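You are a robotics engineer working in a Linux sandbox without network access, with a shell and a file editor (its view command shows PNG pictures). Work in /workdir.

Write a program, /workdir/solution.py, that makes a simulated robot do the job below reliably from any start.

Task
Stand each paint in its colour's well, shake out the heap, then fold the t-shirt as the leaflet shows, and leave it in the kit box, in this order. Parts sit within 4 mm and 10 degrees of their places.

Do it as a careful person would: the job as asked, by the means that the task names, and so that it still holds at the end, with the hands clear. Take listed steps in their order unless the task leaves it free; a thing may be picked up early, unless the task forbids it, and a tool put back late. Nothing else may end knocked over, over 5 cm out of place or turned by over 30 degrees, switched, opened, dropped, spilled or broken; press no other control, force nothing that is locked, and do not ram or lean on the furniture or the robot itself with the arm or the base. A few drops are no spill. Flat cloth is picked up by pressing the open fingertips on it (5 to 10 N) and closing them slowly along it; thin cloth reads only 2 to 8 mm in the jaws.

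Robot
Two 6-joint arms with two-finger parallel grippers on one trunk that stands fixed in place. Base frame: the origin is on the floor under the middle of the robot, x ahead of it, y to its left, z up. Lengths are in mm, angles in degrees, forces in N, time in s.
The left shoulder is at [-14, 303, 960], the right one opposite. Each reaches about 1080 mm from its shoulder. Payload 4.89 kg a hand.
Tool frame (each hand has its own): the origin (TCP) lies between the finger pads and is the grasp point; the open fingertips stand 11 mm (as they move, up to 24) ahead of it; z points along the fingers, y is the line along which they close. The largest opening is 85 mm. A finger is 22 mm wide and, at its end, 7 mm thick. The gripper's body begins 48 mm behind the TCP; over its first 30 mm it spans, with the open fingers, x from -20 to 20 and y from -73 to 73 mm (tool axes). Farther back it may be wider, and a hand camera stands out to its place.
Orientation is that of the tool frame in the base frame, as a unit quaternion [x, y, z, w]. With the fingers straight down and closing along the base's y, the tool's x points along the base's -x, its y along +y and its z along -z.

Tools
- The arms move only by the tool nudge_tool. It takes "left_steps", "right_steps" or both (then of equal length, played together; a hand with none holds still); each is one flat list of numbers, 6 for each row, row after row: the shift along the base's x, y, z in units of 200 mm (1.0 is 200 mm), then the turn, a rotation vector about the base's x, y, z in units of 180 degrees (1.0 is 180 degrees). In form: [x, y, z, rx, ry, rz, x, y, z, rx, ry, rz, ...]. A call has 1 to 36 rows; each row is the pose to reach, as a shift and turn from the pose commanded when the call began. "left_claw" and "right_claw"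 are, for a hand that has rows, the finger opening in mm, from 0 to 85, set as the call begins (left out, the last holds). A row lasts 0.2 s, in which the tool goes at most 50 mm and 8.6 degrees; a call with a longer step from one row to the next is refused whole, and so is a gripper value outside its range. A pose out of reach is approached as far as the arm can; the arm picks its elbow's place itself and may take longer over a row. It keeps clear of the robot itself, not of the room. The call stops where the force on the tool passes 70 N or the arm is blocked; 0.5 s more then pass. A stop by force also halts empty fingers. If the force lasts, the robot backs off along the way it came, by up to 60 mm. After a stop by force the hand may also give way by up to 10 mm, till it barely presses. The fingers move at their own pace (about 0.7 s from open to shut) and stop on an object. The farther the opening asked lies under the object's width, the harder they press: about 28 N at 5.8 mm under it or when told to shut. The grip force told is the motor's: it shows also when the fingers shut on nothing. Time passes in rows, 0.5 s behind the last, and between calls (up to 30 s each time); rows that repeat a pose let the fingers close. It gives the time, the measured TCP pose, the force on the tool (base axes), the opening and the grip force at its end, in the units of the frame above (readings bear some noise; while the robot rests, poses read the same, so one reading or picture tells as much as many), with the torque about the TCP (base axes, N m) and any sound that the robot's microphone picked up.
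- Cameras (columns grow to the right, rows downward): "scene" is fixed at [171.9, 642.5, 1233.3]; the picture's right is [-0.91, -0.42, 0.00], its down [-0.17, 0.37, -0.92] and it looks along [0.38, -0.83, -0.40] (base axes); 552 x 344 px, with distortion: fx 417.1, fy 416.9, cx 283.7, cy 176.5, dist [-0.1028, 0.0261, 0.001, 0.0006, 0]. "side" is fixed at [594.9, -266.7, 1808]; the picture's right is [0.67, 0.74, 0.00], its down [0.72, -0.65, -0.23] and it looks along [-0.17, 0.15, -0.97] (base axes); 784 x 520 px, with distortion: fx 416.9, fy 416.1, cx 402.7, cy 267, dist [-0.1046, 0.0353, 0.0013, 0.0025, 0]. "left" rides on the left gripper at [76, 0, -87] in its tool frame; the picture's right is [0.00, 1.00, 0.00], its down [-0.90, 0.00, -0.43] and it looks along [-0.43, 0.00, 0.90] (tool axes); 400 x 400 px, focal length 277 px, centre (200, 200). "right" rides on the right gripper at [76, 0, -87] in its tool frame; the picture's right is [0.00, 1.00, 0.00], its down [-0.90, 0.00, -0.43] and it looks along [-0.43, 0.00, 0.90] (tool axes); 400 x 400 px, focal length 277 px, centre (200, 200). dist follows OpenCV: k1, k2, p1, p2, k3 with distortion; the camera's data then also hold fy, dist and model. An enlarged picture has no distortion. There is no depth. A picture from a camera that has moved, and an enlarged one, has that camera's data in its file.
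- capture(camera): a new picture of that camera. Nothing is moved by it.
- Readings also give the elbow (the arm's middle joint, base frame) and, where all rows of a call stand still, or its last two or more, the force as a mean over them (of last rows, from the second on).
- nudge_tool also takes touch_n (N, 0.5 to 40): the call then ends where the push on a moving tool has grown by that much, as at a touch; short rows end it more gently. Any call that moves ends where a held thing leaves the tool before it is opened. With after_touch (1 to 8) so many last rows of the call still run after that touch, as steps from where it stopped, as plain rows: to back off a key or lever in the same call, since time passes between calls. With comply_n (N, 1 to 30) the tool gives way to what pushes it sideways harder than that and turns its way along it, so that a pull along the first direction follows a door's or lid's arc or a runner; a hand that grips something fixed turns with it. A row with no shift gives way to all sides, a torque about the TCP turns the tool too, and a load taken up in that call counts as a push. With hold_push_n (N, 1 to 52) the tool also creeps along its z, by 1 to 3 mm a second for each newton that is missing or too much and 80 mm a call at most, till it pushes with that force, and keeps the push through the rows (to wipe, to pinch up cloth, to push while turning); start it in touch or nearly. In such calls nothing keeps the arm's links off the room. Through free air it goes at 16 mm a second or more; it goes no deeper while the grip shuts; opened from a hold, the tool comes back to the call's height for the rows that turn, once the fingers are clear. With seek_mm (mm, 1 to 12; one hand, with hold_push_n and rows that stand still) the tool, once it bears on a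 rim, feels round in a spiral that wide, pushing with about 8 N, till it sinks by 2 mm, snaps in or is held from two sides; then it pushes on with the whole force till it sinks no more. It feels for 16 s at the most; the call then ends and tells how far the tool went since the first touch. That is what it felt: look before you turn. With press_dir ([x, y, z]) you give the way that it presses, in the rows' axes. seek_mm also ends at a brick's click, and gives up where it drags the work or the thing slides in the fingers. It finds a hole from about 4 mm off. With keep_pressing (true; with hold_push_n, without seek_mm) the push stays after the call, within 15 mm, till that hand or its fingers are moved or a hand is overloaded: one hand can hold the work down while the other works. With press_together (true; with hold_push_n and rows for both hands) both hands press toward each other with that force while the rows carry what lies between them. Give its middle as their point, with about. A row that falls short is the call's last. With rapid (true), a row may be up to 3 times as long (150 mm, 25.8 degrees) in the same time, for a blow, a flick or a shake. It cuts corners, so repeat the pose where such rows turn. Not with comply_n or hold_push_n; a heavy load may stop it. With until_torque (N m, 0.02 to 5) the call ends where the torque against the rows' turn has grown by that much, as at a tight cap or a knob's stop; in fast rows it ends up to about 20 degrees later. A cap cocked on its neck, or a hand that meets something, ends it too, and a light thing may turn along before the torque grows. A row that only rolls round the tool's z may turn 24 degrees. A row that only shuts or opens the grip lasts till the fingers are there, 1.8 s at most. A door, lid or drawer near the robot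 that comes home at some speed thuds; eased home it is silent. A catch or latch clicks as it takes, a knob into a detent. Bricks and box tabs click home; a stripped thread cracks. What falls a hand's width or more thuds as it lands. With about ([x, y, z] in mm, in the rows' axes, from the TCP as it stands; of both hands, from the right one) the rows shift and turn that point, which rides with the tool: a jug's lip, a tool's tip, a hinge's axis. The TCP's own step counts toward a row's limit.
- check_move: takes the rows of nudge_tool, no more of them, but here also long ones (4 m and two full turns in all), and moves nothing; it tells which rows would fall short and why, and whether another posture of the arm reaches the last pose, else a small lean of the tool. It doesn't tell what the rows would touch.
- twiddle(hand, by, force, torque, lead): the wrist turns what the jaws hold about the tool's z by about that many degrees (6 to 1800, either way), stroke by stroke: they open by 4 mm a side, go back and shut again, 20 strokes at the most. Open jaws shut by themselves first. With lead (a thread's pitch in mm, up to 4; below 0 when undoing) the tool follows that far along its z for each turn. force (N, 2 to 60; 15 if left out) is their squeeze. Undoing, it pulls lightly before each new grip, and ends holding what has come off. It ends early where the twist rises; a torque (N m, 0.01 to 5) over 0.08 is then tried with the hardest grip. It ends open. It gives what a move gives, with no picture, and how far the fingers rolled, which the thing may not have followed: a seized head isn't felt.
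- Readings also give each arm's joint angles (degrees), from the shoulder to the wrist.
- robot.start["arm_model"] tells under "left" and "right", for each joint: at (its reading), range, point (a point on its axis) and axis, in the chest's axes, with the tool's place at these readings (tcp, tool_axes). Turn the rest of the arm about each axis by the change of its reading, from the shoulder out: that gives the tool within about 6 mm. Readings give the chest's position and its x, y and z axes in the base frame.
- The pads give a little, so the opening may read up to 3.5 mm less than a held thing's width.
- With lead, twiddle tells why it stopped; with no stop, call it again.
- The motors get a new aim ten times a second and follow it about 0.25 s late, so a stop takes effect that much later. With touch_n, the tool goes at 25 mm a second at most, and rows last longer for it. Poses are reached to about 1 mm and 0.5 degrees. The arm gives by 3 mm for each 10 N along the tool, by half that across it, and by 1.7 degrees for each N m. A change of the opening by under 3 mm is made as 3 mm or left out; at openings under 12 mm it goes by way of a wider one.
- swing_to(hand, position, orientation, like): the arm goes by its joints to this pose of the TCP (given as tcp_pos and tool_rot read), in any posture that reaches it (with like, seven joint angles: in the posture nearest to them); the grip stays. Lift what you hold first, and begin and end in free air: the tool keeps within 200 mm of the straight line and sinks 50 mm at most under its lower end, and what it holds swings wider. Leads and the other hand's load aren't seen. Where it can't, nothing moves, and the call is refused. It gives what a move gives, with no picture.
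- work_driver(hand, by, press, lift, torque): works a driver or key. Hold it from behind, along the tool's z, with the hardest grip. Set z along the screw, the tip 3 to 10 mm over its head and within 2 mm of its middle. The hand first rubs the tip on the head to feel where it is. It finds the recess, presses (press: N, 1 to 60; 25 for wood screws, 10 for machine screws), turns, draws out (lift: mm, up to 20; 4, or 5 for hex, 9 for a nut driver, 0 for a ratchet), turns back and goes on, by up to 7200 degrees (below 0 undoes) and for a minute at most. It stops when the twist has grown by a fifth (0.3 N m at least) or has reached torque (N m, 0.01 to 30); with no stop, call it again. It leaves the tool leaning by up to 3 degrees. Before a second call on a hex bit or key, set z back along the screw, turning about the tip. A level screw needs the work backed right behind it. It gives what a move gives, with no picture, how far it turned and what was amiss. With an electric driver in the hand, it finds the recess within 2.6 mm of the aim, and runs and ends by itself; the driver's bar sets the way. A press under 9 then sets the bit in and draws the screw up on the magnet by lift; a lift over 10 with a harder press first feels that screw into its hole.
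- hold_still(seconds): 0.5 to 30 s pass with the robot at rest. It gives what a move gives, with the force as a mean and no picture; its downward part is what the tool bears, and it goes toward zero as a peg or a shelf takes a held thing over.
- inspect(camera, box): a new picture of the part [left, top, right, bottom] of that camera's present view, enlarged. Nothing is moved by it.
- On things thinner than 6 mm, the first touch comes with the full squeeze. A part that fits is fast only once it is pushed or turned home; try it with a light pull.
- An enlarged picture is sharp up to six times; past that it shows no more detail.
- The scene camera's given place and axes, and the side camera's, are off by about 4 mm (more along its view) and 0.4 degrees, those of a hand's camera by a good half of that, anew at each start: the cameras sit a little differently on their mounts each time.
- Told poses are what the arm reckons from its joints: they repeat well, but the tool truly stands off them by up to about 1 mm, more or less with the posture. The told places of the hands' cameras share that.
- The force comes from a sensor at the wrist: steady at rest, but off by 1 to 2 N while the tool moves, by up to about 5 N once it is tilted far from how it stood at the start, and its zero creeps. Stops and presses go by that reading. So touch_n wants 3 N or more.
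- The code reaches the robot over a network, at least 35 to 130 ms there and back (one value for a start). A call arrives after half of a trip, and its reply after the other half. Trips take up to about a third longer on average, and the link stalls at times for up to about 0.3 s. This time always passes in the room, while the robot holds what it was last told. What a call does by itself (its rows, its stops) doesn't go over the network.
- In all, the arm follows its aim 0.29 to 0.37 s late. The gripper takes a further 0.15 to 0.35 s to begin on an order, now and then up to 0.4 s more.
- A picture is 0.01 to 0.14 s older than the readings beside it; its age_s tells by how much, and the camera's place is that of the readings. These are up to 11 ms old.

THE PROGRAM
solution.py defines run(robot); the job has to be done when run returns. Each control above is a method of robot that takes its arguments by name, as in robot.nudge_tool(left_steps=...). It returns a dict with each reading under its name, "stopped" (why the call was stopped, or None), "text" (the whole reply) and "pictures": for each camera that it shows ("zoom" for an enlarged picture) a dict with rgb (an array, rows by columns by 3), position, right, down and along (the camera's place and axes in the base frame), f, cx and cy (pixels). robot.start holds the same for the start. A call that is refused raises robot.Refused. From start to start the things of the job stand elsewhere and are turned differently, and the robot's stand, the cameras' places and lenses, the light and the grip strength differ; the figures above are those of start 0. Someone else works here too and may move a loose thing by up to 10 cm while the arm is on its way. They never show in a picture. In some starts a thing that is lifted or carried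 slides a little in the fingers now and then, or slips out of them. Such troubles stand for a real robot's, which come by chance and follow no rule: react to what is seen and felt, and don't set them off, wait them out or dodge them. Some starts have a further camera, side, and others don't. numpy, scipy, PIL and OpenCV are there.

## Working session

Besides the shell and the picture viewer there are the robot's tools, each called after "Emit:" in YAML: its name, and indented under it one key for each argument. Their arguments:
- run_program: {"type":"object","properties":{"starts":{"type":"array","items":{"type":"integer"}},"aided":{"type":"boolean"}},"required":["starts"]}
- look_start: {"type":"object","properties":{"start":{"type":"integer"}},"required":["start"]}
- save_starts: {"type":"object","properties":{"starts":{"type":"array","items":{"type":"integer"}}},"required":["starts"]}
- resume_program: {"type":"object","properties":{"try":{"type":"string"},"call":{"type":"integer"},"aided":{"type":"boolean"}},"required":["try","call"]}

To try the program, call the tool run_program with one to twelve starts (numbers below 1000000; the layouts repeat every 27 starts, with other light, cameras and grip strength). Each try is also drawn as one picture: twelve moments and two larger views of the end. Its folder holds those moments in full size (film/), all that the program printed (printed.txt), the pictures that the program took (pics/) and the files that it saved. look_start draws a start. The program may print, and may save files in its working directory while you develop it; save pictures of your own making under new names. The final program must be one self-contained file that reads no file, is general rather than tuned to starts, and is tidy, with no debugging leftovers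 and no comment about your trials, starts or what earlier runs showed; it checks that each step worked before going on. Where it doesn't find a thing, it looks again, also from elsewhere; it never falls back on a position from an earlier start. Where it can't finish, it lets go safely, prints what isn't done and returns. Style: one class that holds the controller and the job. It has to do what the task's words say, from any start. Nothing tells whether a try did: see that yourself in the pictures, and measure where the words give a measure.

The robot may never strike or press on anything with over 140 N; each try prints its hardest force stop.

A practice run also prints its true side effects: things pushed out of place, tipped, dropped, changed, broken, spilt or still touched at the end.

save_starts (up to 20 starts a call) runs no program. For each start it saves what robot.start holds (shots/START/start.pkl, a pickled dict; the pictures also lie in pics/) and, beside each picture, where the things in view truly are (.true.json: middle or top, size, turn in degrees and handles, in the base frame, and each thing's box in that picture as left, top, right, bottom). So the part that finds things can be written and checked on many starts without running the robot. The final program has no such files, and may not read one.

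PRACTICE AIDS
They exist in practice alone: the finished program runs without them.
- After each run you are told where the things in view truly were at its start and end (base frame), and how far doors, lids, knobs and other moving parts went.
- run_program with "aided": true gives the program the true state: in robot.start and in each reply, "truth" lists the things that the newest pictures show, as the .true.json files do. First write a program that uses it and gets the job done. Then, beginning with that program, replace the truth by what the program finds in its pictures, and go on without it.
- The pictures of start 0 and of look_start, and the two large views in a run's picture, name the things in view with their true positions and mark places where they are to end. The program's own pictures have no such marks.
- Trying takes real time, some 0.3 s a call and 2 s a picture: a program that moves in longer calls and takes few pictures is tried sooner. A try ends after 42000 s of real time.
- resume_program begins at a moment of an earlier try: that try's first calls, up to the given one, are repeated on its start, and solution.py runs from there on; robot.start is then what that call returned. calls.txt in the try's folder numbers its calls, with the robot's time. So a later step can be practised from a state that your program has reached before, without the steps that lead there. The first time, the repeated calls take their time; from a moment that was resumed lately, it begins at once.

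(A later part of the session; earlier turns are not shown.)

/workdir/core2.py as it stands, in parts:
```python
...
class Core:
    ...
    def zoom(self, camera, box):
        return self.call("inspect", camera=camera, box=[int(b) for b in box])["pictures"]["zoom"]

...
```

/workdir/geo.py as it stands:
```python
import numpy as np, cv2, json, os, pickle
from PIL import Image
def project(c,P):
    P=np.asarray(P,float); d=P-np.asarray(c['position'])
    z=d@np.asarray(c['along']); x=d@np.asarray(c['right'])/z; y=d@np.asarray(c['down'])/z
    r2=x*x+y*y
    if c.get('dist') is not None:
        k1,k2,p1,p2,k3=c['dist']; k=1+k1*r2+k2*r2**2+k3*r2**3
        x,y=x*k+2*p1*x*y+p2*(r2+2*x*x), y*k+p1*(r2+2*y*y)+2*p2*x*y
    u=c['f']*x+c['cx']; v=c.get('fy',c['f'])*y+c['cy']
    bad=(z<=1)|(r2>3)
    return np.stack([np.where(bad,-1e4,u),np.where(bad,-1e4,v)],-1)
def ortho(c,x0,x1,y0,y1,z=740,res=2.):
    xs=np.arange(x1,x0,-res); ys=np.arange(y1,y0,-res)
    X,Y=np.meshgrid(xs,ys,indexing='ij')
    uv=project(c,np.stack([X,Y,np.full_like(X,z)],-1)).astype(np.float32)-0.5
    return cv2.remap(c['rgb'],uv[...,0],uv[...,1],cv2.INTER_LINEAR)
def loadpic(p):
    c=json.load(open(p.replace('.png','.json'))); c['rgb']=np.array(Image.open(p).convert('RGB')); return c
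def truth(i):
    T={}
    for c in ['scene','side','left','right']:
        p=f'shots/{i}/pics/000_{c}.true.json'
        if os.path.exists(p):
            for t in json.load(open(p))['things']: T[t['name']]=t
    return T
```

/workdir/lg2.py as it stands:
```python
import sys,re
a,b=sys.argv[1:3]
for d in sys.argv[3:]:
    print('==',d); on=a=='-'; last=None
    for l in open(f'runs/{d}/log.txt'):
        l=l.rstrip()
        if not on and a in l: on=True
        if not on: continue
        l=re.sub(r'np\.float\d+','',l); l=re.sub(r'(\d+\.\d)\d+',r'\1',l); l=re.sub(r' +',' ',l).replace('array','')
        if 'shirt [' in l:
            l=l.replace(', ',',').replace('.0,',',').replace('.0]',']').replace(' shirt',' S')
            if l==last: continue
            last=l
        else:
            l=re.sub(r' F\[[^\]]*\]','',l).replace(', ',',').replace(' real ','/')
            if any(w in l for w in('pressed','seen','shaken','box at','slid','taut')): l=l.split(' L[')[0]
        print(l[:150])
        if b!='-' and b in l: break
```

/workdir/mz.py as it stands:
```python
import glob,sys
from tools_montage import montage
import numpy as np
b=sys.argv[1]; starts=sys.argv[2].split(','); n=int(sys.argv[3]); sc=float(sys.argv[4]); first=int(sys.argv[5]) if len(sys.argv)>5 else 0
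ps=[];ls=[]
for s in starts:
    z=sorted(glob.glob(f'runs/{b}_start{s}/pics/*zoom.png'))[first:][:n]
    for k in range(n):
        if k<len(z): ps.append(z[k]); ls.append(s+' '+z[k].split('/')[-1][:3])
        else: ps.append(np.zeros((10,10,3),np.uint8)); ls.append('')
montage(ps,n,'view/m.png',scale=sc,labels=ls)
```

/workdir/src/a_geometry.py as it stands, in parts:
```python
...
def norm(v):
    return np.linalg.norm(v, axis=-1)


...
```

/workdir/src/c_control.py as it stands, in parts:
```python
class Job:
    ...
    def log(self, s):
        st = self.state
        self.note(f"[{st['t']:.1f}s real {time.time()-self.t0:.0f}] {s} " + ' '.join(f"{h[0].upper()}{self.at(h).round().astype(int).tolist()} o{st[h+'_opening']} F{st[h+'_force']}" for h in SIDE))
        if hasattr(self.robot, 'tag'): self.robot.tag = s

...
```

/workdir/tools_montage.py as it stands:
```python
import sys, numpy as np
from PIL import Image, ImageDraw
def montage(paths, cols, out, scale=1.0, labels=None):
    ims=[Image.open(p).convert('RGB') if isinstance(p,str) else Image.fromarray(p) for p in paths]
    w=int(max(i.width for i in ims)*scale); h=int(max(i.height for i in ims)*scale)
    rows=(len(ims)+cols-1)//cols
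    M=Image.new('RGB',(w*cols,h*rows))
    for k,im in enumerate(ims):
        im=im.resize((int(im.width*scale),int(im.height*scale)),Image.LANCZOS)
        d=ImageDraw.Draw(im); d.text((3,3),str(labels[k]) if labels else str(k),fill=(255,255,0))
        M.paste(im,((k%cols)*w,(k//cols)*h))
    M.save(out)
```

```bash
cd /workdir && python lg2.py PARKED - 009_start77 009_start60 | head -150
```

```text
== 009_start77
[180.3s/445] PARKED [516.8 510.1 -89.9] L[495,567,1048,90,0,-12] o85.3 R[581,-480,1120,-6,0,0] o85.3
[185.9s/458] seen
 S [[869,10,741],[942,11,741],[987,-97,741],[901,88,745]] [1029,-25,745] 0.2 851.0
 hem None [] print 0 area 34164
[190.1s/480] pressed [2.8]
[191.1s/497] pressed [5.5]
[198.0s/668] pinched L[580,480,1120,6,0,0] o85.3 R[988,-92,772,52,16,21] o4.1
[206.6s/865] shaken
 S [[655,350,940],[619,277,1097],[651,271,1362],[696,266,953]] [617,310,1167] 0.0 1396.0
[211.5s/1008] laid L[580,480,1120,6,0,0] o85.3 R[380,-174,776,52,0,0] o4.1
[216.6s/1093] seen
 S [[582,228,742],[515,47,741],[383,-194,747],[627,151,741]] [491,-7,744] 0.3 794.0
 hem None [(9.8),(10.4),(10.4),(10.4),(10.4),(10.5)] print 312 area 53672
[221.1s/1135] pressed [5.1 0. ]
[222.0s/1173] pressed [7.9 3.7]
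[222.9s/1217] pressed [8.1 8.5]
[226.0s/1353] pinched L[564,213,771,45,0,0] o3.1 R[376,-182,768,65,0,0] o3.1
[233.5s/1551] taut 513
[236.6s/1633] shaken
 S [[566,340,1187],[557,77,1022],[571,-204,1191],[586,163,906]] [569,-79,995] 0.1 1214.0
 S [[727,339,1127],[702,77,962],[732,-203,1131],[705,161,842]] [715,-80,934] 0.1 1154.0
[242.7s/1787] laid L[333,310,774,90,-5,15] o3.1 R[330,-196,775,90,0,0] o3.1
[247.9s/1850] seen
 S [[281,291,747],[462,77,742],[312,-200,753],[600,165,746]] [519,-85,742] 0.6 771.0
 hem None [(10.4),(10.5),(10.5),(11.5),(11.7),(11.8),(12.2),(12.9),(13.7),(13.7),(13.7),(13.8),(13.8),(13.9),(13.9),(13.9),(13.9),(15.9),(16.3),(16.3)
[252.4s/1878] pressed [6. 7.4]
[259.3s/2090] pinched L[580,163,772,38,0,0] o3.7 R[320,-176,772,65,0,0] o6.1
 stopped: stopped in row 12 (right hand): the force on the tool changed by as much as was asked; the commanded pose now
[265.4s/2276] taut 457
[268.5s/2351] shaken
 S [[594,193,875],[579,-106,902],[568,-193,1198],[571,309,1181]] [569,45,1104] 0.1 1202.0
 S [[690,193,814],[713,-109,842],[730,-192,1138],[732,308,1119]] [739,45,1043] 0.1 1143.0
[274.8s/2506] laid L[332,288,774,90,-7,3] o3.7 R[330,-169,774,90,0,0] o6.1
[280.1s/2564] seen
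 S [[618,200,742],[602,-119,742],[328,-195,760],[336,285,747]] [412,35,746] 0.7 765.0
 hem [182.3 56.3 -2.4] [(1.3),(3.9),(3.9),(3.9),(4.0),(5.0),(5.0),(5.0),(5.1),(5.1),(5.1),(5.1),(5.2),(5.3),(5.9),(6.1),(7.2),(7.7),(8.1),(10.0),(10.4
 top 120.9 cuffs [([152.7,182.1]),([ 162.0,-188.3])]
[285.8s/2589] pressed [3.3 4. ]
[286.7s/2609] pressed [7.1 5.3]
[289.4s/2676] pinched L[605,178,770,-93,0,0] o2.4 R[593,-102,770,88,0,0] o2.0
[295.2s/2790] shaken
 S [[458,215,1264],[451,-94,1260],[459,-122,919],[478,206,923]] [434,66,861] 0.1 1279.0
 S [[218,216,1214],[211,-94,1209],[233,-118,869],[245,207,873]] [213,69,810] 0.1 1228.0
[302.5s/2961] laid L[734,198,774,-90,0,0] o2.4 R[734,-80,774,90,0,0] o2.0
[309.5s/3016] seen
 S [[748,221,743],[746,-98,743],[432,-156,741],[463,209,741]] [330,61,742] 0.9 771.0
 hem [3.2e+02 5.8e+01 2.0e-01] [(2.0),(2.0),(4.9),(14.3),(14.3),(14.4),(14.4),(14.4),(14.5),(14.5),(14.5),(14.6),(14.6),(14.6),(15.2),(15.9),(16.2),(1
 top -1.3 cuffs [([151.7,170.3]),([ 105.8 ,-194.3])]
 side 1 [[152.0,170.0],[411.0,142.0]] [[130.0,-0.0],[411.0,28.0]]
 plan 0 {'left': (([476.,230.,763.,0.,0.,0.]),([454.,59.,771.,0.,0.,0.])),'right': (([737.,202.,764.,0.,4.,0.]),([735.,88.,771.,0.,0.,0.]))}
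[316.2s/3069] pressed [8.1 3.3]
[317.1s/3093] pressed [8.1 4.7]
[318.0s/3117] pressed [8.1 6.3]
[321.4s/3244] pinched L[476,229,772,0,0,0] o4.1 R[737,202,770,0,4,0] o3.1
 S [[745,89,747],[749,-87,746],[438,-156,741],[442,95,768]] [328,56,742] 0.6 782.0
[324.1s/3330] laid L[455,59,772,0,0,0] o4.1 R[734,88,772,0,0,0] o3.1
[329.5s/3394] seen
 S [[742,70,757],[748,-88,746],[438,-156,741],[428,105,770]] [328,57,742] 0.7 776.0
 edge 88.0 85.0
 side -1 [[112.0,-193.0],[410.0,-131.0]] [[112.0,23.0],[410.0,-39.0]]
 plan 0 {'left': (([ 436.,-137.,763.,-0.,0.,-0.]),([437.,80.,777.,-0.,0.,0.])),'right': (([733.,-76.,763.,-0.,0.,-0.]),([734.,15.,777.,-0.,0.,0.]))}
[334.9s/3423] pressed [5.1 3.5]
[335.9s/3449] pressed [6.3 4.4]
[336.8s/3474] pressed [6.2 6.8]
[339.6s/3544] pinched L[436,-136,771,0,0,0] o2.4 R[733,-78,769,0,0,0] o2.4
 S [[746,59,757],[748,15,764],[440,66,756],[428,111,764]] [332,59,742] 0.4 774.0
[342.7s/3638] laid L[437,80,778,0,0,0] o2.4 R[733,16,777,-1,0,0] o2.4
[349.1s/3717] seen
 S [[746,59,757],[750,23,760],[430,41,764],[427,110,763]] [331,57,742] 0.4 788.0
 edge -81.8 -86.0
 strip [327. 57. -0.] 429.6
 plan 3 {'left': (([744.,113.,765.,-90.,-0.,-20.]),([347.,125.,781.,-90.,-3.,-16.])),'right': (([743.,-8.,763.,90.,0.,0.]),([345.,-5.,782.,90.,0.,0.])
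[354.2s/3739] pressed [2.5 5.2]
[355.2s/3756] pressed [5.6 4.9]
[356.1s/3774] pressed [6. 7.4]
[358.8s/3852] pinched L[744,113,773,-90,0,-20] o4.1 R[743,-9,770,90,0,0] o4.1
 S [[336,70,773],[336,22,771],[414,46,757],[402,113,754]] [325,48,742] 0.2 781.0
[363.6s/3993] laid L[347,125,782,-90,-3,-16] o4.1 R[345,-5,782,90,0,0] o4.1
[369.0s/4071] seen
 S [[320,68,744],[316,30,742],[415,47,758],[404,113,756]] [325,47,742] 0.2 782.0
 packet [313. 65. -0.] ((207.7),(173.8)) ((415.7,63.3),(212.0,176.3),2.5)
[371.8s/4077] box at [517. 510. -90.] goal [520. 320. -90.]
[378.9s/4091] bar L[658,532,771,90,0,0] o54.1 R[580,-480,1120,-6,0,0] o27.9
[382.0s/4103] slid to [520. 320. -90.]
[387.2s/4114] box at [517. 324. -90.] goal [520. 320. -90.]
 plan 1 {'left': (([505.,118.,763.,-90.,-0.,-8.]),([401.,384.,788.,-90.,0.,0.])),'right': (([505.,6.,764.,90.,0.,20.]),([401.,255.,787.,90.,0.,20.]))}
[393.7s/4145] pressed [9.9 6. ]
[397.0s/4238] pinched L[506,118,775,-90,0,-8] o7.5 R[505,6,776,90,0,20] o6.8
[402.7s/4403] over box L[600,381,1064,-90,0,0] o7.5 R[600,257,1062,90,0,20] o6.8
 S [[597,359,862],[592,289,861],[597,308,940],[590,375,926]] [625,317,850] 0.0 1064.0
[406.8s/4571] laid L[402,383,789,-90,0,0] o7.5 R[402,257,789,90,0,20] o6.8
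 in box [[ -87.9 66.9]
 [ -87.9 -166.9 ]
 [ 89.9 -166.9 ]
 [ 89.9 66.9]]
{'name': 'yellow t-shirt','centre': [458.0,326.0,762.0],'corners': [[373.0,243.0,777.0],[568.0,235.0,753.0],[568.0,412.0,746.0],[375.0,405.0,776.0]],'
[417.3s/4719] box at [517. 324. -90.] goal [ 549. 143. -132.]
[426.4s/4748] bar L[658,303,771,-90,0,0] o54.1 R[580,-479,1120,-7,0,0] o36.0
[432.1s/4860] slid to [ 549. 143. -132.]
[438.4s/4880] box at [ 550. 149. -132.] goal [ 549. 143. -132.]
[438.4s/4880] HOME [ 549.8 148.9 -132.2] [ 549.4 143.4 -132.3] L[569,201,1049,48,-8,-9] o85.3 R[580,-479,1120,-7,0,0] o36.0
== 009_start60
[157.3s/355] PARKED [469.1 409.1 -89.9] L[445,476,1049,90,0,-12] o85.3 R[250,-860,1120,-67,0,0] o85.3
[163.8s/367] seen
 S [[805,-138,741],[871,-108,741],[956,-188,741],[803,-53,741]] [966,-105,745] 0.2 851.0
 hem None [] print 28 area 32496
[168.4s/385] pressed [2.7]
[169.3s/398] pressed [5.6]
[176.2s/538] pinched L[580,479,1120,7,0,0] o85.3 R[961,-184,772,-43,10,-9] o6.0
[186.8s/764] shaken
 S [[588,250,928],[562,207,1080],[575,196,1384],[565,176,936]] [491,252,1163] 0.1 1392.0
[192.0s/899] laid L[580,479,1120,7,0,0] o85.3 R[313,-263,776,-43,-7,-4] o3.9
[197.3s/966] seen
 S [[528,129,742],[415,3,762],[298,-267,755],[498,82,741]] [373,-85,742] 0.3 787.0
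 hem None [] print 0 area 47304
[202.0s/1005] pressed [6.9 3.3]
[202.9s/1039] pressed [6.2 7. ]
[206.6s/1237] pinched L[523,107,771,-103,0,0] o3.6 R[300,-254,772,72,-4,-13] o4.4
 stopped: stopped in row 18 (right hand): the force on the tool changed by as much as was asked; the commanded pose now
[213.9s/1471] taut 486
[216.9s/1563] shaken
 S [[501,241,1187],[495,18,1041],[496,-284,1183],[508,72,892]] [512,-168,985] 0.1 1203.0
 S [[661,241,1126],[631,18,982],[657,-284,1122],[624,71,831]] [652,-166,923] 0.1 1142.0
[223.2s/1728] laid L[267,214,773,-90,-16,-1] o3.6 R[268,-267,772,75,-21,-15] o4.4
[229.0s/1784] seen
 S [[254,213,757],[370,15,742],[253,-282,753],[545,77,748]] [461,-168,742] 0.6 764.0
 hem None [(9.4),(9.6),(10.1),(14.2),(14.3),(14.4),(14.4),(14.4),(14.6),(14.7),(15.3),(15.4),(16.0),(39.9)] print 8176 area 98640
[233.5s/1809] pressed [5.1 2.8]
[234.4s/1827] pressed [6. 4.5]
[235.3s/1845] pressed [ 8.3 14.1]
[237.0s/1879] pressed [8.3 6.1]
[240.7s/1973] pinched L[527,72,770,36,0,0] o3.1 R[263,-276,773,60,-13,-23] o3.9
 stopped: stopped in row 15 (left hand): the force on the tool changed by as much as was asked; the commanded pose now l
[247.8s/2169] taut 490
[250.8s/2251] shaken
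 S [[543,94,884],[513,-182,907],[499,-278,1180],[500,235,1189]] [496,-29,1110] 0.1 1203.0
 S [[614,110,817],[623,-185,846],[660,-278,1120],[661,234,1129]] [664,-29,1048] 0.1 1143.0
[257.1s/2402] laid L[259,208,774,90,2,16] o3.1 R[268,-269,773,90,-21,-15] o3.6
[262.4s/2455] seen
 S [[545,114,743],[532,-201,746],[261,-280,753],[266,196,748]] [340,-51,746] 0.6 766.0
 hem [109.8 -31.9 -2.2] [(2.8),(5.4),(5.4),(5.4),(5.5),(5.5),(6.2),(6.2),(6.6),(6.7),(6.7),(6.8),(6.8),(6.8),(7.1),(7.9),(8.2),(9.0),(9.0),(9.1),(10.4
 top 133.1 cuffs [([158.4 ,173.1]),None]
[267.3s/2473] pressed [3.6 2.8]
[268.2s/2486] pressed [7. 7.6]
[270.9s/2552] pinched L[532,92,770,-92,0,0] o2.9 R[521,-188,770,88,0,0] o2.3
[276.6s/2666] shaken
 S [[382,128,1265],[381,-181,1262],[409,-218,930],[406,141,911]] [387,-28,850] 0.1 1274.0
 S [[196,129,1214],[196,-181,1211],[245,-201,880],[239,141,863]] [220,-27,800] 0.1 1224.0
[281.4s/2762] laid L[664,109,774,-90,0,0] o2.9 R[664,-169,774,90,0,0] o2.3
```

```bash
cd /workdir && python mz.py 009 77,60,72,56,62 8 0.32 0 && python -c "
from PIL import Image; print(Image.open('/workdir/view/m.png').size)"; for s in 77 60 72 56 62; do ls runs/009_start$s/pics/*zoom.png | wc -l; done; cat runs/009_start77/printed.txt | head -40
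```

```text
(1024, 640)
8
9
7
7
7
```

```bash
cd /workdir && cat > mz2.py <<'EOF'
import glob,sys
from tools_montage import montage
import numpy as np
b=sys.argv[1]; starts=sys.argv[2].split(','); n=int(sys.argv[3]); sc=float(sys.argv[4])
ps=[];ls=[]
for s in starts:
    z=sorted(glob.glob(f'runs/{b}_start{s}/pics/*zoom.png'))[-n:]
    for k in range(n):
        if k<len(z): ps.append(z[k]); ls.append(s+' '+z[k].split('/')[-1][:3])
        else: ps.append(np.zeros((10,10,3),np.uint8)); ls.append('')
montage(ps,n,'view/m.png',scale=sc,labels=ls)
EOF
python mz2.py 009 77,60,72,57 4 0.95; python -c "
from PIL import Image; print(Image.open('/workdir/view/m.png').size)"
```

```text
(1520, 1520)
```

View /workdir/view/m.png

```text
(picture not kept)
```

```bash
cd /workdir && for s in 77 60 72 56 62; do grep "^{'name'" runs/009_start$s/log.txt; done; ls view | head -50; python - <<'EOF'
import json
t=json.load(open('/workdir/shots/0/pics/000_side.true.json')) if __import__('os').path.exists('/workdir/shots/0/pics/000_side.true.json') else None
print(str(t)[:3000])
EOF
```

```text
{'name': 'yellow t-shirt', 'centre': [458.0, 326.0, 762.0], 'corners': [[373.0, 243.0, 777.0], [568.0, 235.0, 753.0], [568.0, 412.0, 746.0], [375.0, 405.0, 776.0]], 'top_z': 795.0, 'own_corners': [[543.0, 366.0, 747.0], [531.0, 287.0, 751.0], [484.0, 309.0, 759.0], [493.0, 372.0, 761.0]], 'lies_open': 0.26, 'neck': [575.0, 314.0, 747.0]}
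{'name': 'yellow t-shirt', 'centre': [418.0, 220.0, 760.0], 'corners': [[328.0, 301.0, 780.0], [333.0, 131.0, 766.0], [537.0, 153.0, 753.0], [519.0, 317.0, 752.0]], 'top_z': 785.0, 'own_corners': [[514.0, 266.0, 754.0], [496.0, 170.0, 749.0], [429.0, 155.0, 757.0], [451.0, 252.0, 760.0]], 'lies_open': 0.27, 'neck': [532.0, 231.0, 747.0]}
{'name': 'yellow t-shirt', 'centre': [410.0, 357.0, 761.0], 'corners': [[316.0, 440.0, 769.0], [331.0, 282.0, 778.0], [514.0, 268.0, 748.0], [530.0, 439.0, 754.0]], 'top_z': 798.0, 'own_corners': [[486.0, 392.0, 749.0], [469.0, 254.0, 751.0], [407.0, 327.0, 753.0], [445.0, 392.0, 762.0]], 'lies_open': 0.28, 'neck': [530.0, 354.0, 747.0]}
{'name': 'yellow t-shirt', 'centre': [423.0, 395.0, 760.0], 'corners': [[328.0, 469.0, 770.0], [339.0, 318.0, 769.0], [557.0, 320.0, 751.0], [545.0, 466.0, 753.0]], 'top_z': 789.0, 'own_corners': [[488.0, 451.0, 751.0], [485.0, 286.0, 747.0], [435.0, 348.0, 756.0], [450.0, 442.0, 754.0]], 'lies_open': 0.29, 'neck': [548.0, 373.0, 751.0]}
{'name': 'yellow t-shirt', 'centre': [421.0, 365.0, 759.0], 'corners': [[332.0, 454.0, 773.0], [332.0, 274.0, 767.0], [535.0, 295.0, 762.0], [528.0, 460.0, 758.0]], 'top_z': 789.0, 'own_corners': [[517.0, 434.0, 750.0], [513.0, 296.0, 753.0], [468.0, 260.0, 765.0], [458.0, 419.0, 755.0]], 'lies_open': 0.3, 'neck': [535.0, 372.0, 747.0]}
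a.png
b.png
m.png
{'time_s': 0.0, 'things': [{'name': 'kit box', 'centre': [421.0, -195.0, 757.0], 'size': [256.0, 338.0, 34.0], 'yaw': 64.0, 'tilt': 0, 'foot_top_z': [740.0, 774.0], 'box': [315, 218, 447, 372]}, {'name': 'red fabric paint', 'centre': [460.0, -141.0, 766.0], 'size': [30.0, 30.0, 43.0], 'yaw': 64.0, 'tilt': 0, 'foot_top_z': [745.0, 788.0], 'box': [399, 282, 411, 297]}, {'name': 'orange fabric paint', 'centre': [468.0, -291.0, 766.0], 'size': [30.0, 30.0, 43.0], 'yaw': 64.0, 'tilt': 0, 'foot_top_z': [745.0, 788.0], 'box': [355, 325, 368, 338]}, {'name': 'green fabric paint', 'centre': [430.0, -199.0, 766.0], 'size': [30.0, 30.0, 43.0], 'yaw': 64.0, 'tilt': 0, 'foot_top_z': [745.0, 788.0], 'box': [373, 289, 386, 303]}, {'name': 'blue fabric paint', 'centre': [530.0, -172.0, 766.0], 'size': [30.0, 30.0, 43.0], 'yaw': 64.0, 'tilt': 0, 'foot_top_z': [745.0, 788.0], 'box': [408, 311, 421, 325]}, {'name': 'purple fabric paint', 'centre': [399.0, -255.0, 766.0], 'size': [30.0, 30.0, 43.0], 'yaw': 64.0, 'tilt': 0, 'foot_top_z': [745.0, 788.0], 'box': [348, 294, 361, 309]}, {'name': 'black fabric paint', 'centre': [503.0, -232.0, 766.0], 'size': [30.0, 30.0, 43.0], 'yaw': 64.0, 'tilt': 0, 'foot_top_z': [745.0, 788.0], 'box': [383, 319, 395, 333]}, {'name': 'kit box inside', 'top': [443.0, -206.0, 745.0], 'size': [246.0, 278.0], 'yaw': 64.0}, {'name': 'yellow t-shirt', 'centre': [874.0, -281.0, 772.0], 'corners': [[776.0, -224.0, 744.0], [914.0, -401.0, 748.0], [970.0, -330.0, 742.0], [809.0, -177.0, 743.0]], 'top_z': 851.0, 'own_corners': [[794.0, -280.0, 741.0], [867.0, -277.0, 741.0], [917.0, -382.0, 741.0], [823.0, -200.0, 741.0]], 'lies_open': 0.2, 'neck': [956.0, -308.0, 745.0], 'box': [439, 404, 513, 507]}, {'name': 'stamping kit leaflet', 'centre': [788.0, 123.0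, 873.0], 'size': [420.0, 193.0, 265.0], 'yaw': -87.0, 'tilt': 0, 'foot_top_z': [740.0, 1005.0], 'box': [483, 236, 692, 405]}]}
```

```bash
cd /workdir && ls runs | head -40; ls runs/001*/pics | head -40
```

```text
003_start1
004_start1
005_start0
005_start14
005_start2
005_start20
005_start23
005_start7
006_start0
006_start1
006_start12
006_start13
006_start14
006_start18
006_start19
006_start2
006_start22
006_start23
006_start7
006_start8
007_start0
007_start1
007_start12
007_start13
007_start14
007_start18
007_start20
007_start23
007_start3
007_start6
007_start7
007_start8
008_start27
008_start29
008_start30
008_start34
008_start35
008_start37
008_start38
008_start41ls: cannot access 'runs/001*/pics': No such file or directory
```

```bash
cd /workdir && ls runs | head -5; find runs pics shots -name "*zoom*.png" | grep -v "00[5-9]_" | head -20; ls runs/003_start1/pics | head
```

```text
003_start1
004_start1
005_start0
005_start14
005_start2
runs/003_start1/pics/004_zoom.png
runs/003_start1/pics/001_zoom.png
runs/003_start1/pics/003_zoom.png
runs/003_start1/pics/002_zoom.png
000_left.json
000_left.png
000_right.json
000_right.png
000_scene.json
000_scene.png
000_side.json
000_side.png
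001_zoom.json
001_zoom.png
```

```bash
cd /workdir && python -c "
from tools_montage import montage
import glob
montage(sorted(glob.glob('runs/003_start1/pics/*zoom.png')),2,'view/a.png',scale=1)
from PIL import Image; print(Image.open('view/a.png').size)
for f in sorted(glob.glob('runs/003_start1/pics/*zoom.png')): print(Image.open(f).size)
"
```

```text
(1568, 1563)
(784, 521)
(784, 521)
(784, 521)
(784, 521)
(552, 347)
```

View /workdir/view/a.png

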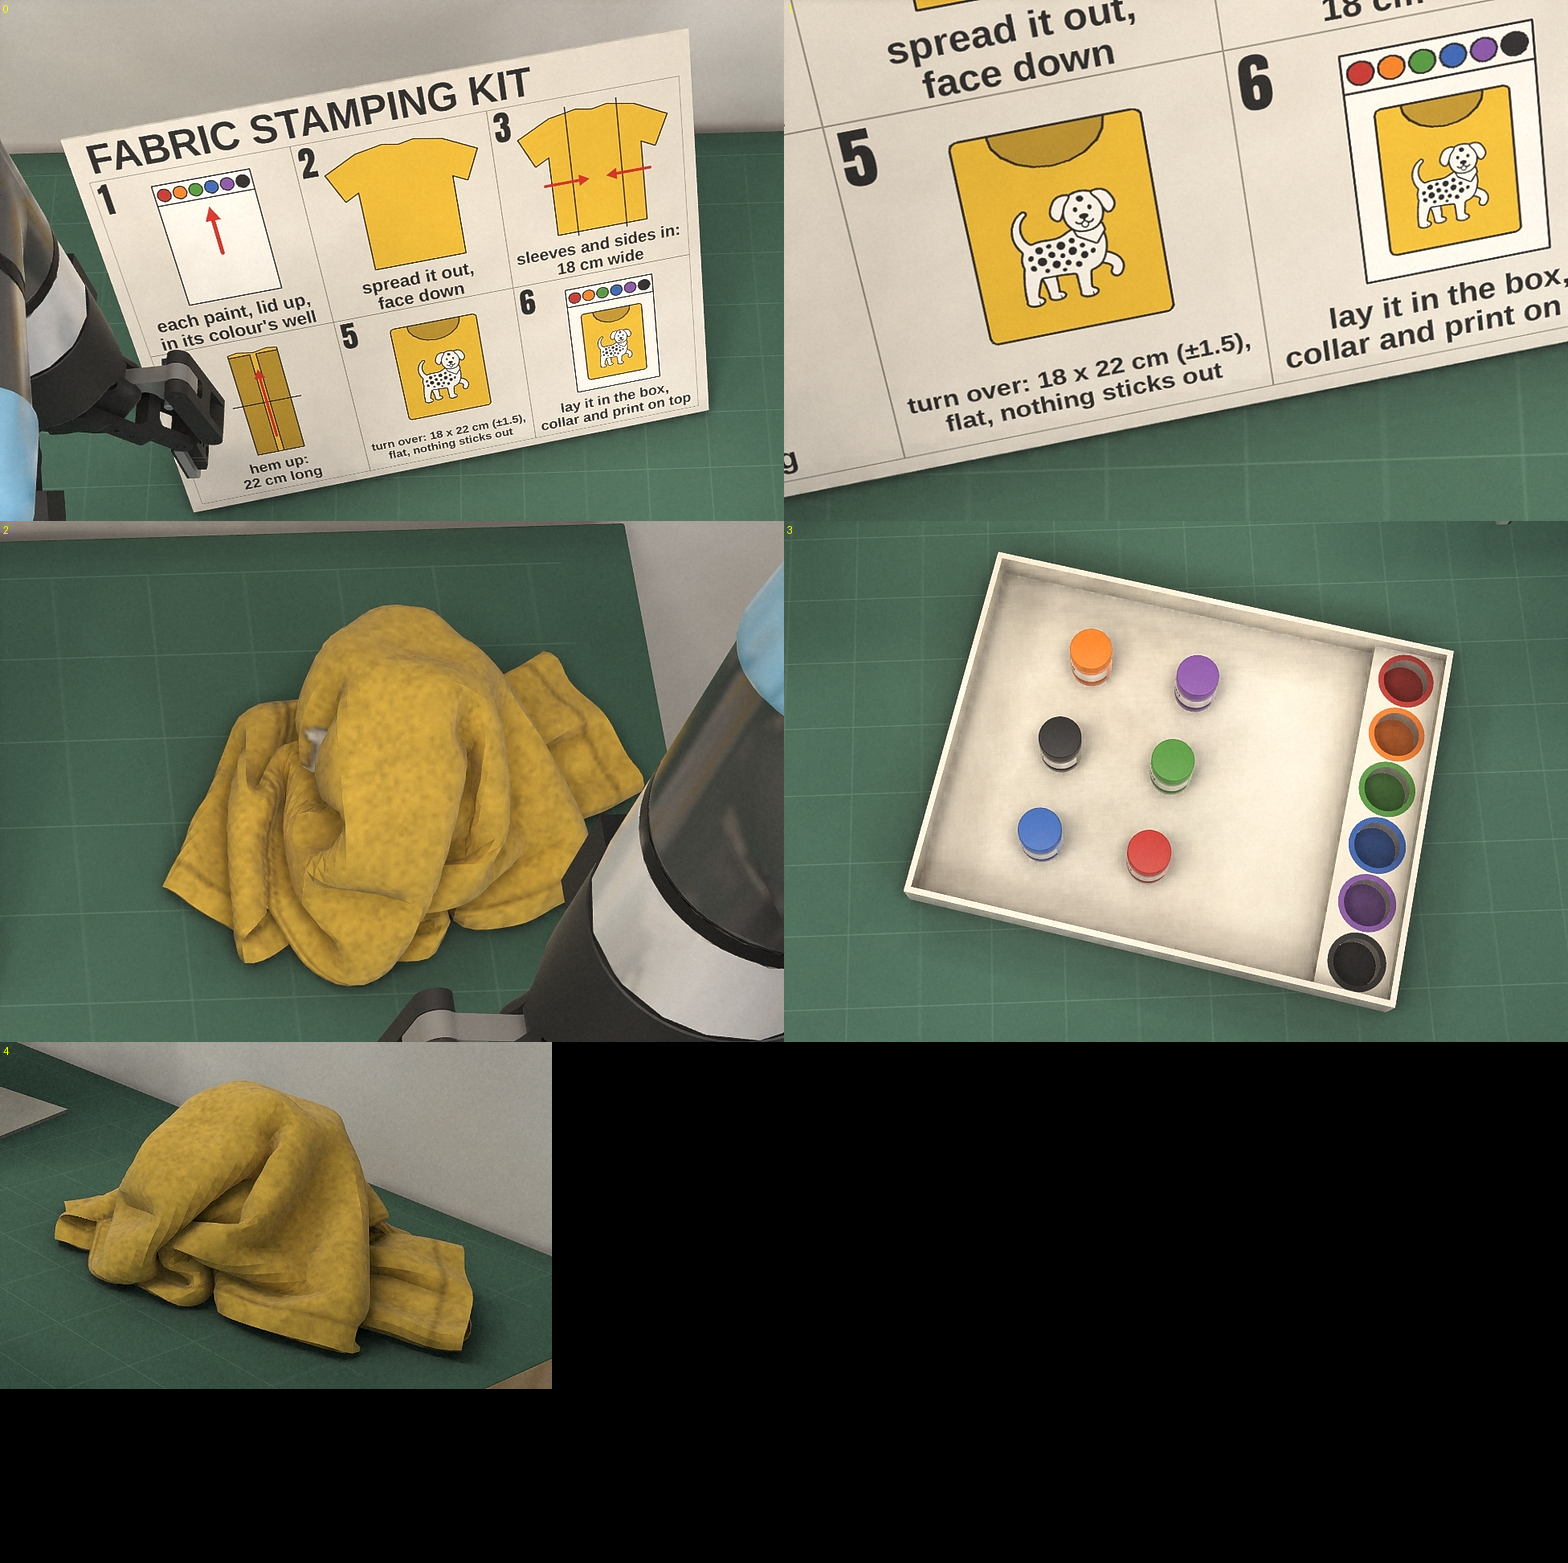

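```bash
cd /workdir && cat > hang.py <<'EOF'
import glob,sys
from tools_montage import montage
from geo import loadpic
from solution import project
import numpy as np,cv2
b=sys.argv[1]; ims=[];L=[]
for s in sys.argv[2].split(','):
    d=f'runs/{b}_start{s}/pics/'
    z=sorted(glob.glob(d+'*zoom.png'))[-4]; n=int(z.split('/')[-1][:3])
    for cam in ('scene','side'):
        fs=[f for f in sorted(glob.glob(d+f'*{cam}.png')) if int(f.split('/')[-1][:3])<n]
        for f in fs[-2:]:
            im=cv2.imread(f)[...,::-1].astype(np.float32); c=im/(im.sum(-1,keepdims=True)+12)
            m=((c[...,0]-c[...,2]>0.2)&(c[...,1]-c[...,2]>0.12)).astype(np.uint8)
            k,lab,st,ce=cv2.connectedComponentsWithStats(m); i=1+st[1:,4].argmax(); x,y=ce[i]
            r=130 if cam=='scene' else 130
            crop=cv2.getRectSubPix(im.astype(np.uint8),(2*r,2*r),(x,y)); ims.append(cv2.resize(crop,(380,380),interpolation=cv2.INTER_CUBIC)); L.append(s+' '+f.split('/')[-1])
        for _ in range(2-len(fs[-2:])): ims.append(np.zeros((380,380,3),np.uint8)); L.append('')
montage(ims,4,'view/m.png',1,L)
EOF
python hang.py 009 77,60,72
```

```text
(no output)
```

View /workdir/view/m.png

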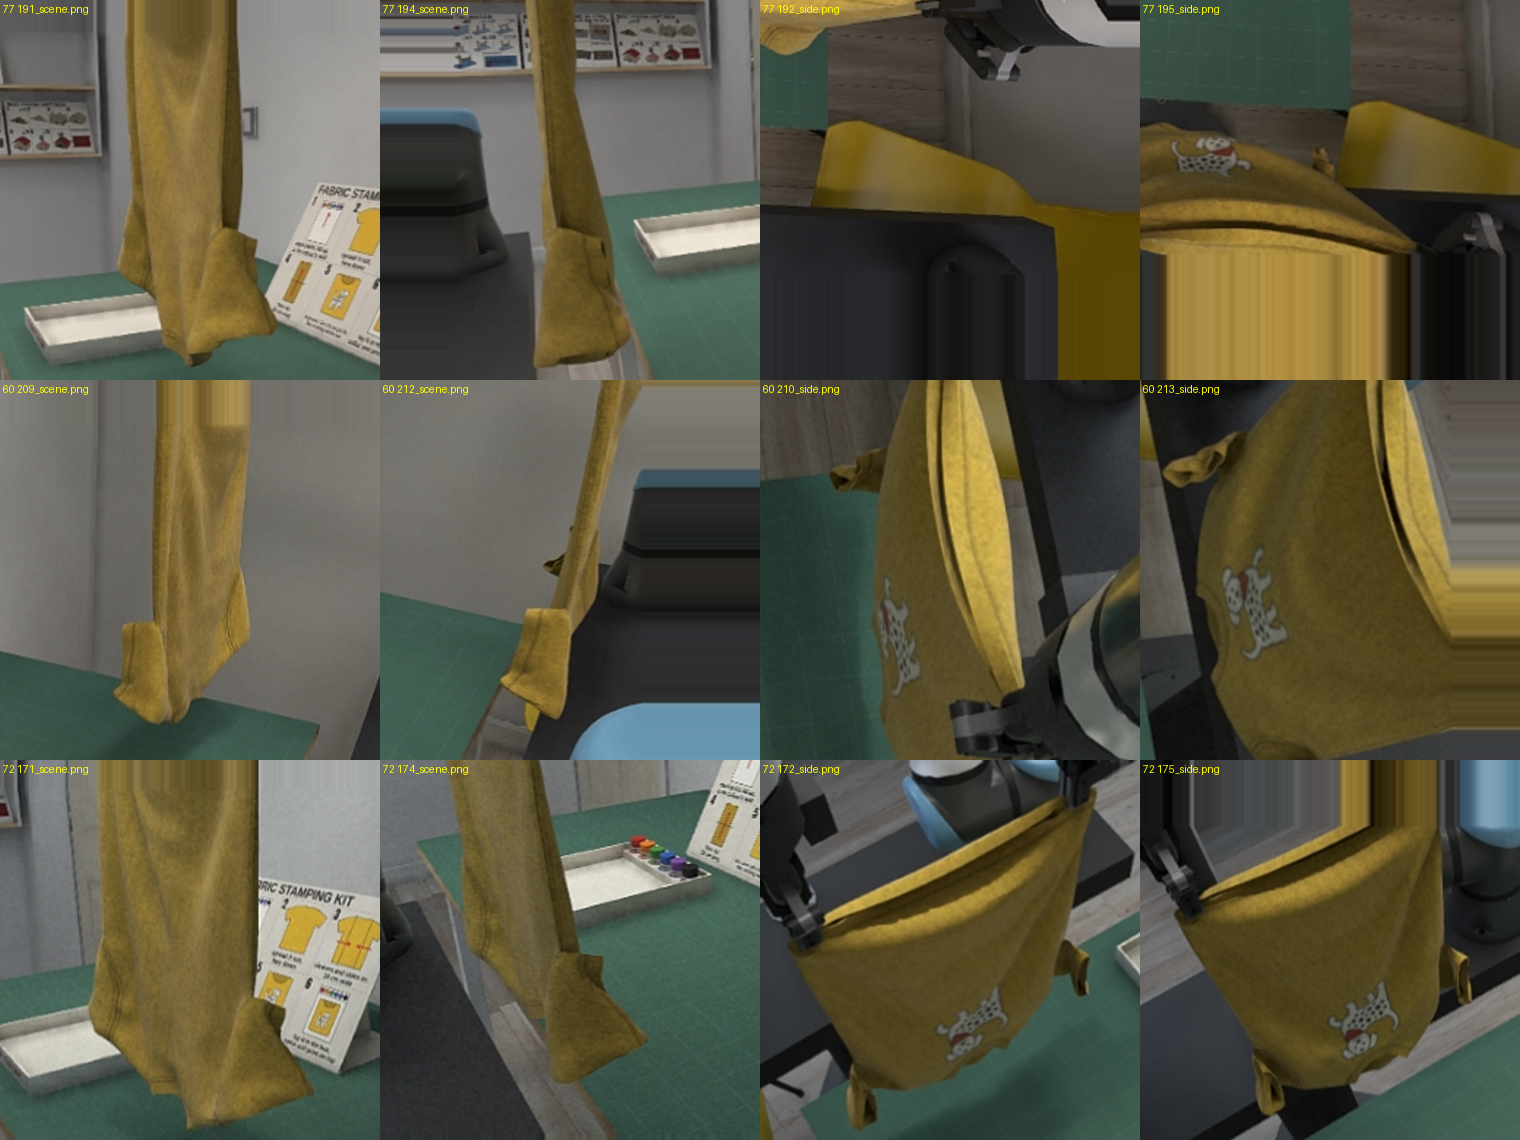

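```bash
cd /workdir && cat > cuffs.py <<'EOF'
import glob,sys,re,ast
import numpy as np
b=sys.argv[1]
def rel(c,neck,flat):
    c=np.array(c,float); m=(c[0]+c[1])/2; e=(c[0]-c[1])[:2]; e/=np.linalg.norm(e)
    if e[1]<0: e=-e
    a=np.array([e[1],-e[0]])
    out=[]
    for p in (c[2],c[3],np.array(neck)):
        d=p-m; out.append((round(d[:2]@a+(425 if flat else 0)),round(d[:2]@e),round(p[2]-740 if flat else 425+d[2])))
    return out
for d in sorted(glob.glob(f'runs/{b}_*')):
    L=open(d+'/log.txt').read().splitlines(); hang=False; row=[]
    for l in L:
        if 'variant' in l: print(d[-7:],l[8:90])
        m=re.match(r'\s+shirt (\[\[.*\]\]) (\[.*\]) (\S+) (\S+)',l)
        if not m: continue
        c,neck=ast.literal_eval(m[1]),ast.literal_eval(m[2])
        if c[0][2]>1150 and c[1][2]>1150: hang=True; row.append(rel(c,neck,False))
        elif hang: hang=False; print('   ',*row,'->',rel(c,neck,True),m[3]); row=[]
EOF
python cuffs.py 009 | sed 's/, /,/g'
```

```text
start54 0 {'shake': (-60,0,25),'start': -55,'start2': -100,'speed': 38,'yaw': 0,'in
start56 2 {'shake': (-60,0,25),'start': -55,'start2': -100,'speed': 38,'yaw': 90,'i
    [(26,-192,104),(-15,186,104),(-9,-1,16)] [(39,-187,103),(3,187,105),(25,-1,17)] -> [(125,-185,9),(137,183,1),(2,3,2)] 0.93
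start57 3 {'shake': (-60,0,25),'start': -90,'start2': -30,'speed': 38,'yaw': 0,'ins
    [(13,-176,87),(24,148,72),(-2,12,4)] [(-2,-180,87),(16,147,71),(-12,11,4)] -> [(112,-212,8),(122,168,1),(2,9,2)] 0.94
start60 6 {'shake': (-60,0,25),'start': -55,'start2': -100,'speed': 90,'yaw': 0,'in
    [(28,-191,92),(24,168,72),(6,-1,12)] [(49,-175,92),(43,167,76),(24,-1,12)] -> [(126,-173,7),(126,164,1),(3,-1,2)] 0.92
    [(32,-192,100),(31,162,76),(4,-12,14)] [(52,-174,104),(44,158,77),(15,-15,15)] -> [(137,-211,7),(87,228,6),(7,-19,2)] 0.96
start61 7 {'shake': (-60,0,25),'start': -25,'start2': -100,'speed': 38,'yaw': 90,'i
    [(45,-177,78),(24,142,80),(0,-5,14)] [(46,-172,76),(50,141,84),(18,-6,14)] -> [(126,-196,1),(121,150,1),(4,-7,2)] 0.94
start62 8 {'shake': (0,0,50),'start': -55,'start2': -100,'speed': 38,'yaw': 0,'inse
    [(24,-178,80),(19,167,78),(-10,-6,14)] [(46,-185,83),(34,175,79),(24,-7,16)] -> [(128,-158,1),(135,171,1),(13,11,2)] 0.94
start64 10 {'shake': (-60,0,25),'start': -55,'start2': -100,'speed': 120,'yaw': 90,
    [(32,-185,80),(15,165,76),(5,3,10)] [(56,-162,81),(40,172,80),(20,4,10)] -> [(102,-234,7),(110,231,3),(2,-6,3)] 0.96
start66 12 {'shake': (-60,0,25),'start': -25,'start2': -100,'speed': 70,'yaw': 0,'i
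    [(15,-189,88),(4,190,100),(-12,6,18)] [(48,-168,92),(24,181,101),(1,4,18)] -> [(121,-190,7),(159,167,1),(13,-9,2)] 0.91
    [(15,-188,102),(6,189,118),(-9,-4,24)] [(12,-176,100),(17,189,120),(-14,-3,24)] -> [(87,-193,7),(75,183,1),(142,-9,7)] 0.78
    [(4,-183,98),(-5,180,104),(-19,0,24)] [(27,-173,100),(23,179,104),(10,1,24)] -> [(108,-203,6),(146,185,1),(9,6,2)] 0.93
start68 14 {'shake': (-60,0,25),'start': -90,'start2': -100,'speed': 70,'yaw': 90,'
    [(26,-178,82),(28,164,79),(7,-6,14)] [(39,-174,85),(42,163,81),(15,-6,14)] -> [(130,-169,1),(139,181,1),(8,17,2)] 0.94
start72 18 {'shake': (0,0,50),'start': -55,'start2': -100,'speed': 25,'yaw': 0,'ins
    [(21,-188,104),(10,167,86),(-3,-7,16)] [(44,-181,104),(36,160,86),(32,-7,18)] -> [(132,-180,9),(111,164,3),(3,-7,2)] 0.92
start73 19 {'shake': (-60,0,25),'start': -55,'start2': -100,'speed': 38,'yaw': 0,'i
start77 23 {'shake': (-60,0,25),'start': -110,'start2': -25,'speed': 38,'yaw': 0,'i
    [(9,-182,82),(20,146,86),(-21,5,24)] [(23,-179,82),(27,147,86),(-2,8,24)] -> [(111,-219,1),(140,146,1),(8,-3,2)] 0.91
```

```bash
cd /workdir && python mz2.py 009 64,68,56 4 0.95; python lg2.py "top 1" - 009_start64 | head -70
```

```text
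== 009_start64
 top 107.5 cuffs [([155.0,179.3]),([ 159.3,-199.9])]
[262.4s/2673] pressed [3.2 4.4]
[263.3s/2691] pressed [6.4 8.6]
[266.0s/2765] pinched L[565,77,770,-102,0,0] o3.3 R[506,-197,770,78,0,0] o2.2
[271.8s/2911] shaken
 S [[405,129,1274],[327,-171,1259],[350,-208,921],[422,135,917]] [372,-19,851] 0.1 1275.0
 S [[226,177,1223],[149,-124,1209],[202,-144,872],[269,183,871]] [208,25,801] 0.1 1225.0
[276.4s/3014] laid L[676,37,775,-105,0,0] o3.3 R[604,-232,774,75,0,0] o2.2
[281.7s/3069] seen
 S [[702,53,753],[616,-249,742],[284,-234,747],[419,211,743]] [251,12,743] 0.9 761.0
 hem [247.6 13.4 -15.3] [(2.2),(2.2),(2.2),(2.2),(13.6),(13.6),(13.6),(13.7),(13.7),(13.7),(13.7),(13.9),(13.9),(14.0),(14.1),(22.3),(22.8),(39.1),(40
 top 6.0 cuffs [([124.5,204.2]),([ 129.5 ,-197.9])]
 side 1 [[125.0,204.0],[416.0,139.0]] [[125.0,-24.0],[416.0,41.0]]
 plan 0 {'left': (([ 422.,178.,763.,-105.,-0.,-0.]),([ 361.,-43.,771.,-105.,0.,0.])),'right': (([686.,38.,763.,75.,0.,0.]),([660.,-57.,771.,75.,0.,0.]
[286.7s/3097] pressed [6.9 4.5]
[287.6s/3122] pressed [6.2 6.9]
[291.0s/3235] pinched L[422,178,771,-105,0,0] o3.3 R[686,38,771,74,0,0] o3.3
 S [[664,-37,758],[616,-252,742],[286,-234,749],[364,-9,752]] [263,16,742] 0.6 768.0
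[294.1s/3323] laid L[362,-43,772,-105,0,0] o3.3 R[659,-57,772,75,0,0] o3.3
[299.4s/3391] seen
 S [[667,-36,761],[616,-252,742],[286,-234,749],[360,-7,755]] [263,16,742] 0.6 772.0
 edge 58.0 54.1
 side -1 [[119.0,-175.0],[420.0,-106.0]] [[119.0,-5.0],[420.0,-74.0]]
 plan 0 {'left': (([ 306.,-217.,763.,-106.,-0.,-0.]),([ 353.,-54.,777.,-106.,0.,0.])),'right': (([ 613.,-235.,763.,74.,0.,0.]),([ 622.,-204.,777.,74.,
[304.2s/3417] pressed [3.5 4.5]
[305.1s/3439] pressed [6.7 7. ]
[308.6s/3533] pinched L[306,-217,771,-106,0,0] o4.1 R[613,-235,771,73,0,0] o2.2
 S [[671,-33,760],[618,-221,754],[340,-76,750],[371,0,751]] [266,12,742] 0.4 781.0
[311.3s/3613] laid L[353,-55,778,-106,0,0] o4.1 R[623,-204,777,74,0,0] o2.2
[317.0s/3680] seen
 S [[671,-33,760],[608,-220,751],[333,-78,754],[371,0,750]] [266,12,742] 0.4 786.0
 edge -59.2 -85.6
 strip [258. -18. -16.] 419.5
 plan 3 {'left': (([ 665.,-73.,765.,-106.,-6.,-19.]),([ 296.,43.,781.,-106.,-7.,-14.])),'right': (([ 631.,-190.,763.,74.,0.,0.]),([258.,-82.,782.,74.,
[322.7s/3707] pressed [9.4 4.1]
[323.6s/3728] pressed [8.1 6.5]
[326.5s/3817] pinched L[665,-74,776,-106,-5,-19] o4.1 R[631,-190,772,74,0,0] o3.3
 S [[289,58,779],[246,-110,770],[317,-77,749],[356,4,750]] [257,15,742] 0.2 786.0
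[331.0s/3948] laid L[296,43,782,-106,-6,-15] o4.1 R[258,-83,782,74,0,0] o3.3
[336.7s/4022] seen
 S [[278,81,748],[233,-110,747],[320,-77,750],[360,2,750]] [262,16,742] 0.2 787.0
 packet [252. -14. -16.] ((207.7),(186.7)) ((347.4,-44.8),(202.5,217.5),72.2)
[339.6s/4029] box at [410. 454. -90.] goal [410. 241. -90.]
[346.6s/4042] bar L[552,475,771,90,0,0] o54.0 R[580,-480,1120,-7,0,0] o28.1
[349.7s/4053] slid to [410. 241. -90.]
[356.7s/4068] box at [407. 237. -90.] goal [410. 241. -90.]
 plan 1 {'left': (([ 283.,36.,764.,-106.,-6.,-19.]),([469.,305.,787.,-90.,-6.,-19.])),'right': (([252.,-71.,763.,74.,2.,8.]),([467.,177.,788.,90.,0.,0
[362.5s/4098] pressed [8.5 4.4]
[363.4s/4122] pressed [8.6 5.3]
[367.3s/4228] pinched L[284,36,777,-106,-5,-19] o3.7 R[254,-71,774,74,2,8] o4.1
[372.8s/4346] over box L[270,305,1063,-90,-6,-19] o3.7 R[266,178,1064,90,0,0] o4.1
 S [[239,318,1053],[240,141,1049],[282,183,981],[235,247,922]] [250,166,990] 0.1 1068.0
[376.9s/4448] laid L[469,305,786,-90,-6,-19] o3.7 R[467,177,788,90,0,0] o4.1
 in box [[-118.2 92.7 ]
 [-104.1 -109.8 ]
 [ 129.3 -93.6 ]
 [ 115.3 108.9]]
{'name': 'yellow t-shirt','centre': [393.0,224.0,766.0],'corners': [[302.0,297.0,754.0],[349.0,149.0,761.0],[513.0,121.0,753.0],[508.0,328.0,752.0]],'
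[385.1s/4605] box at [407. 238. -90.] goal [ 387. 24. -162.]
[393.9s/4649] bar L[548,258,770,90,0,0] o54.0 R[580,-480,1121,-6,0,0] o35.9
[400.1s/4775] slid to [ 387. 24. -162.]
[405.2s/4815] box at [ 398. 27. -162.] goal [ 387. 24. -162.]
[405.2s/4815] HOME [ 397.9 26.7 -162. ] [ 387.1 23.7 -162. ] L[433,65,1049,18,-11,-4] o85.1 R[580,-480,1121,-6,0,0] o35.9
```

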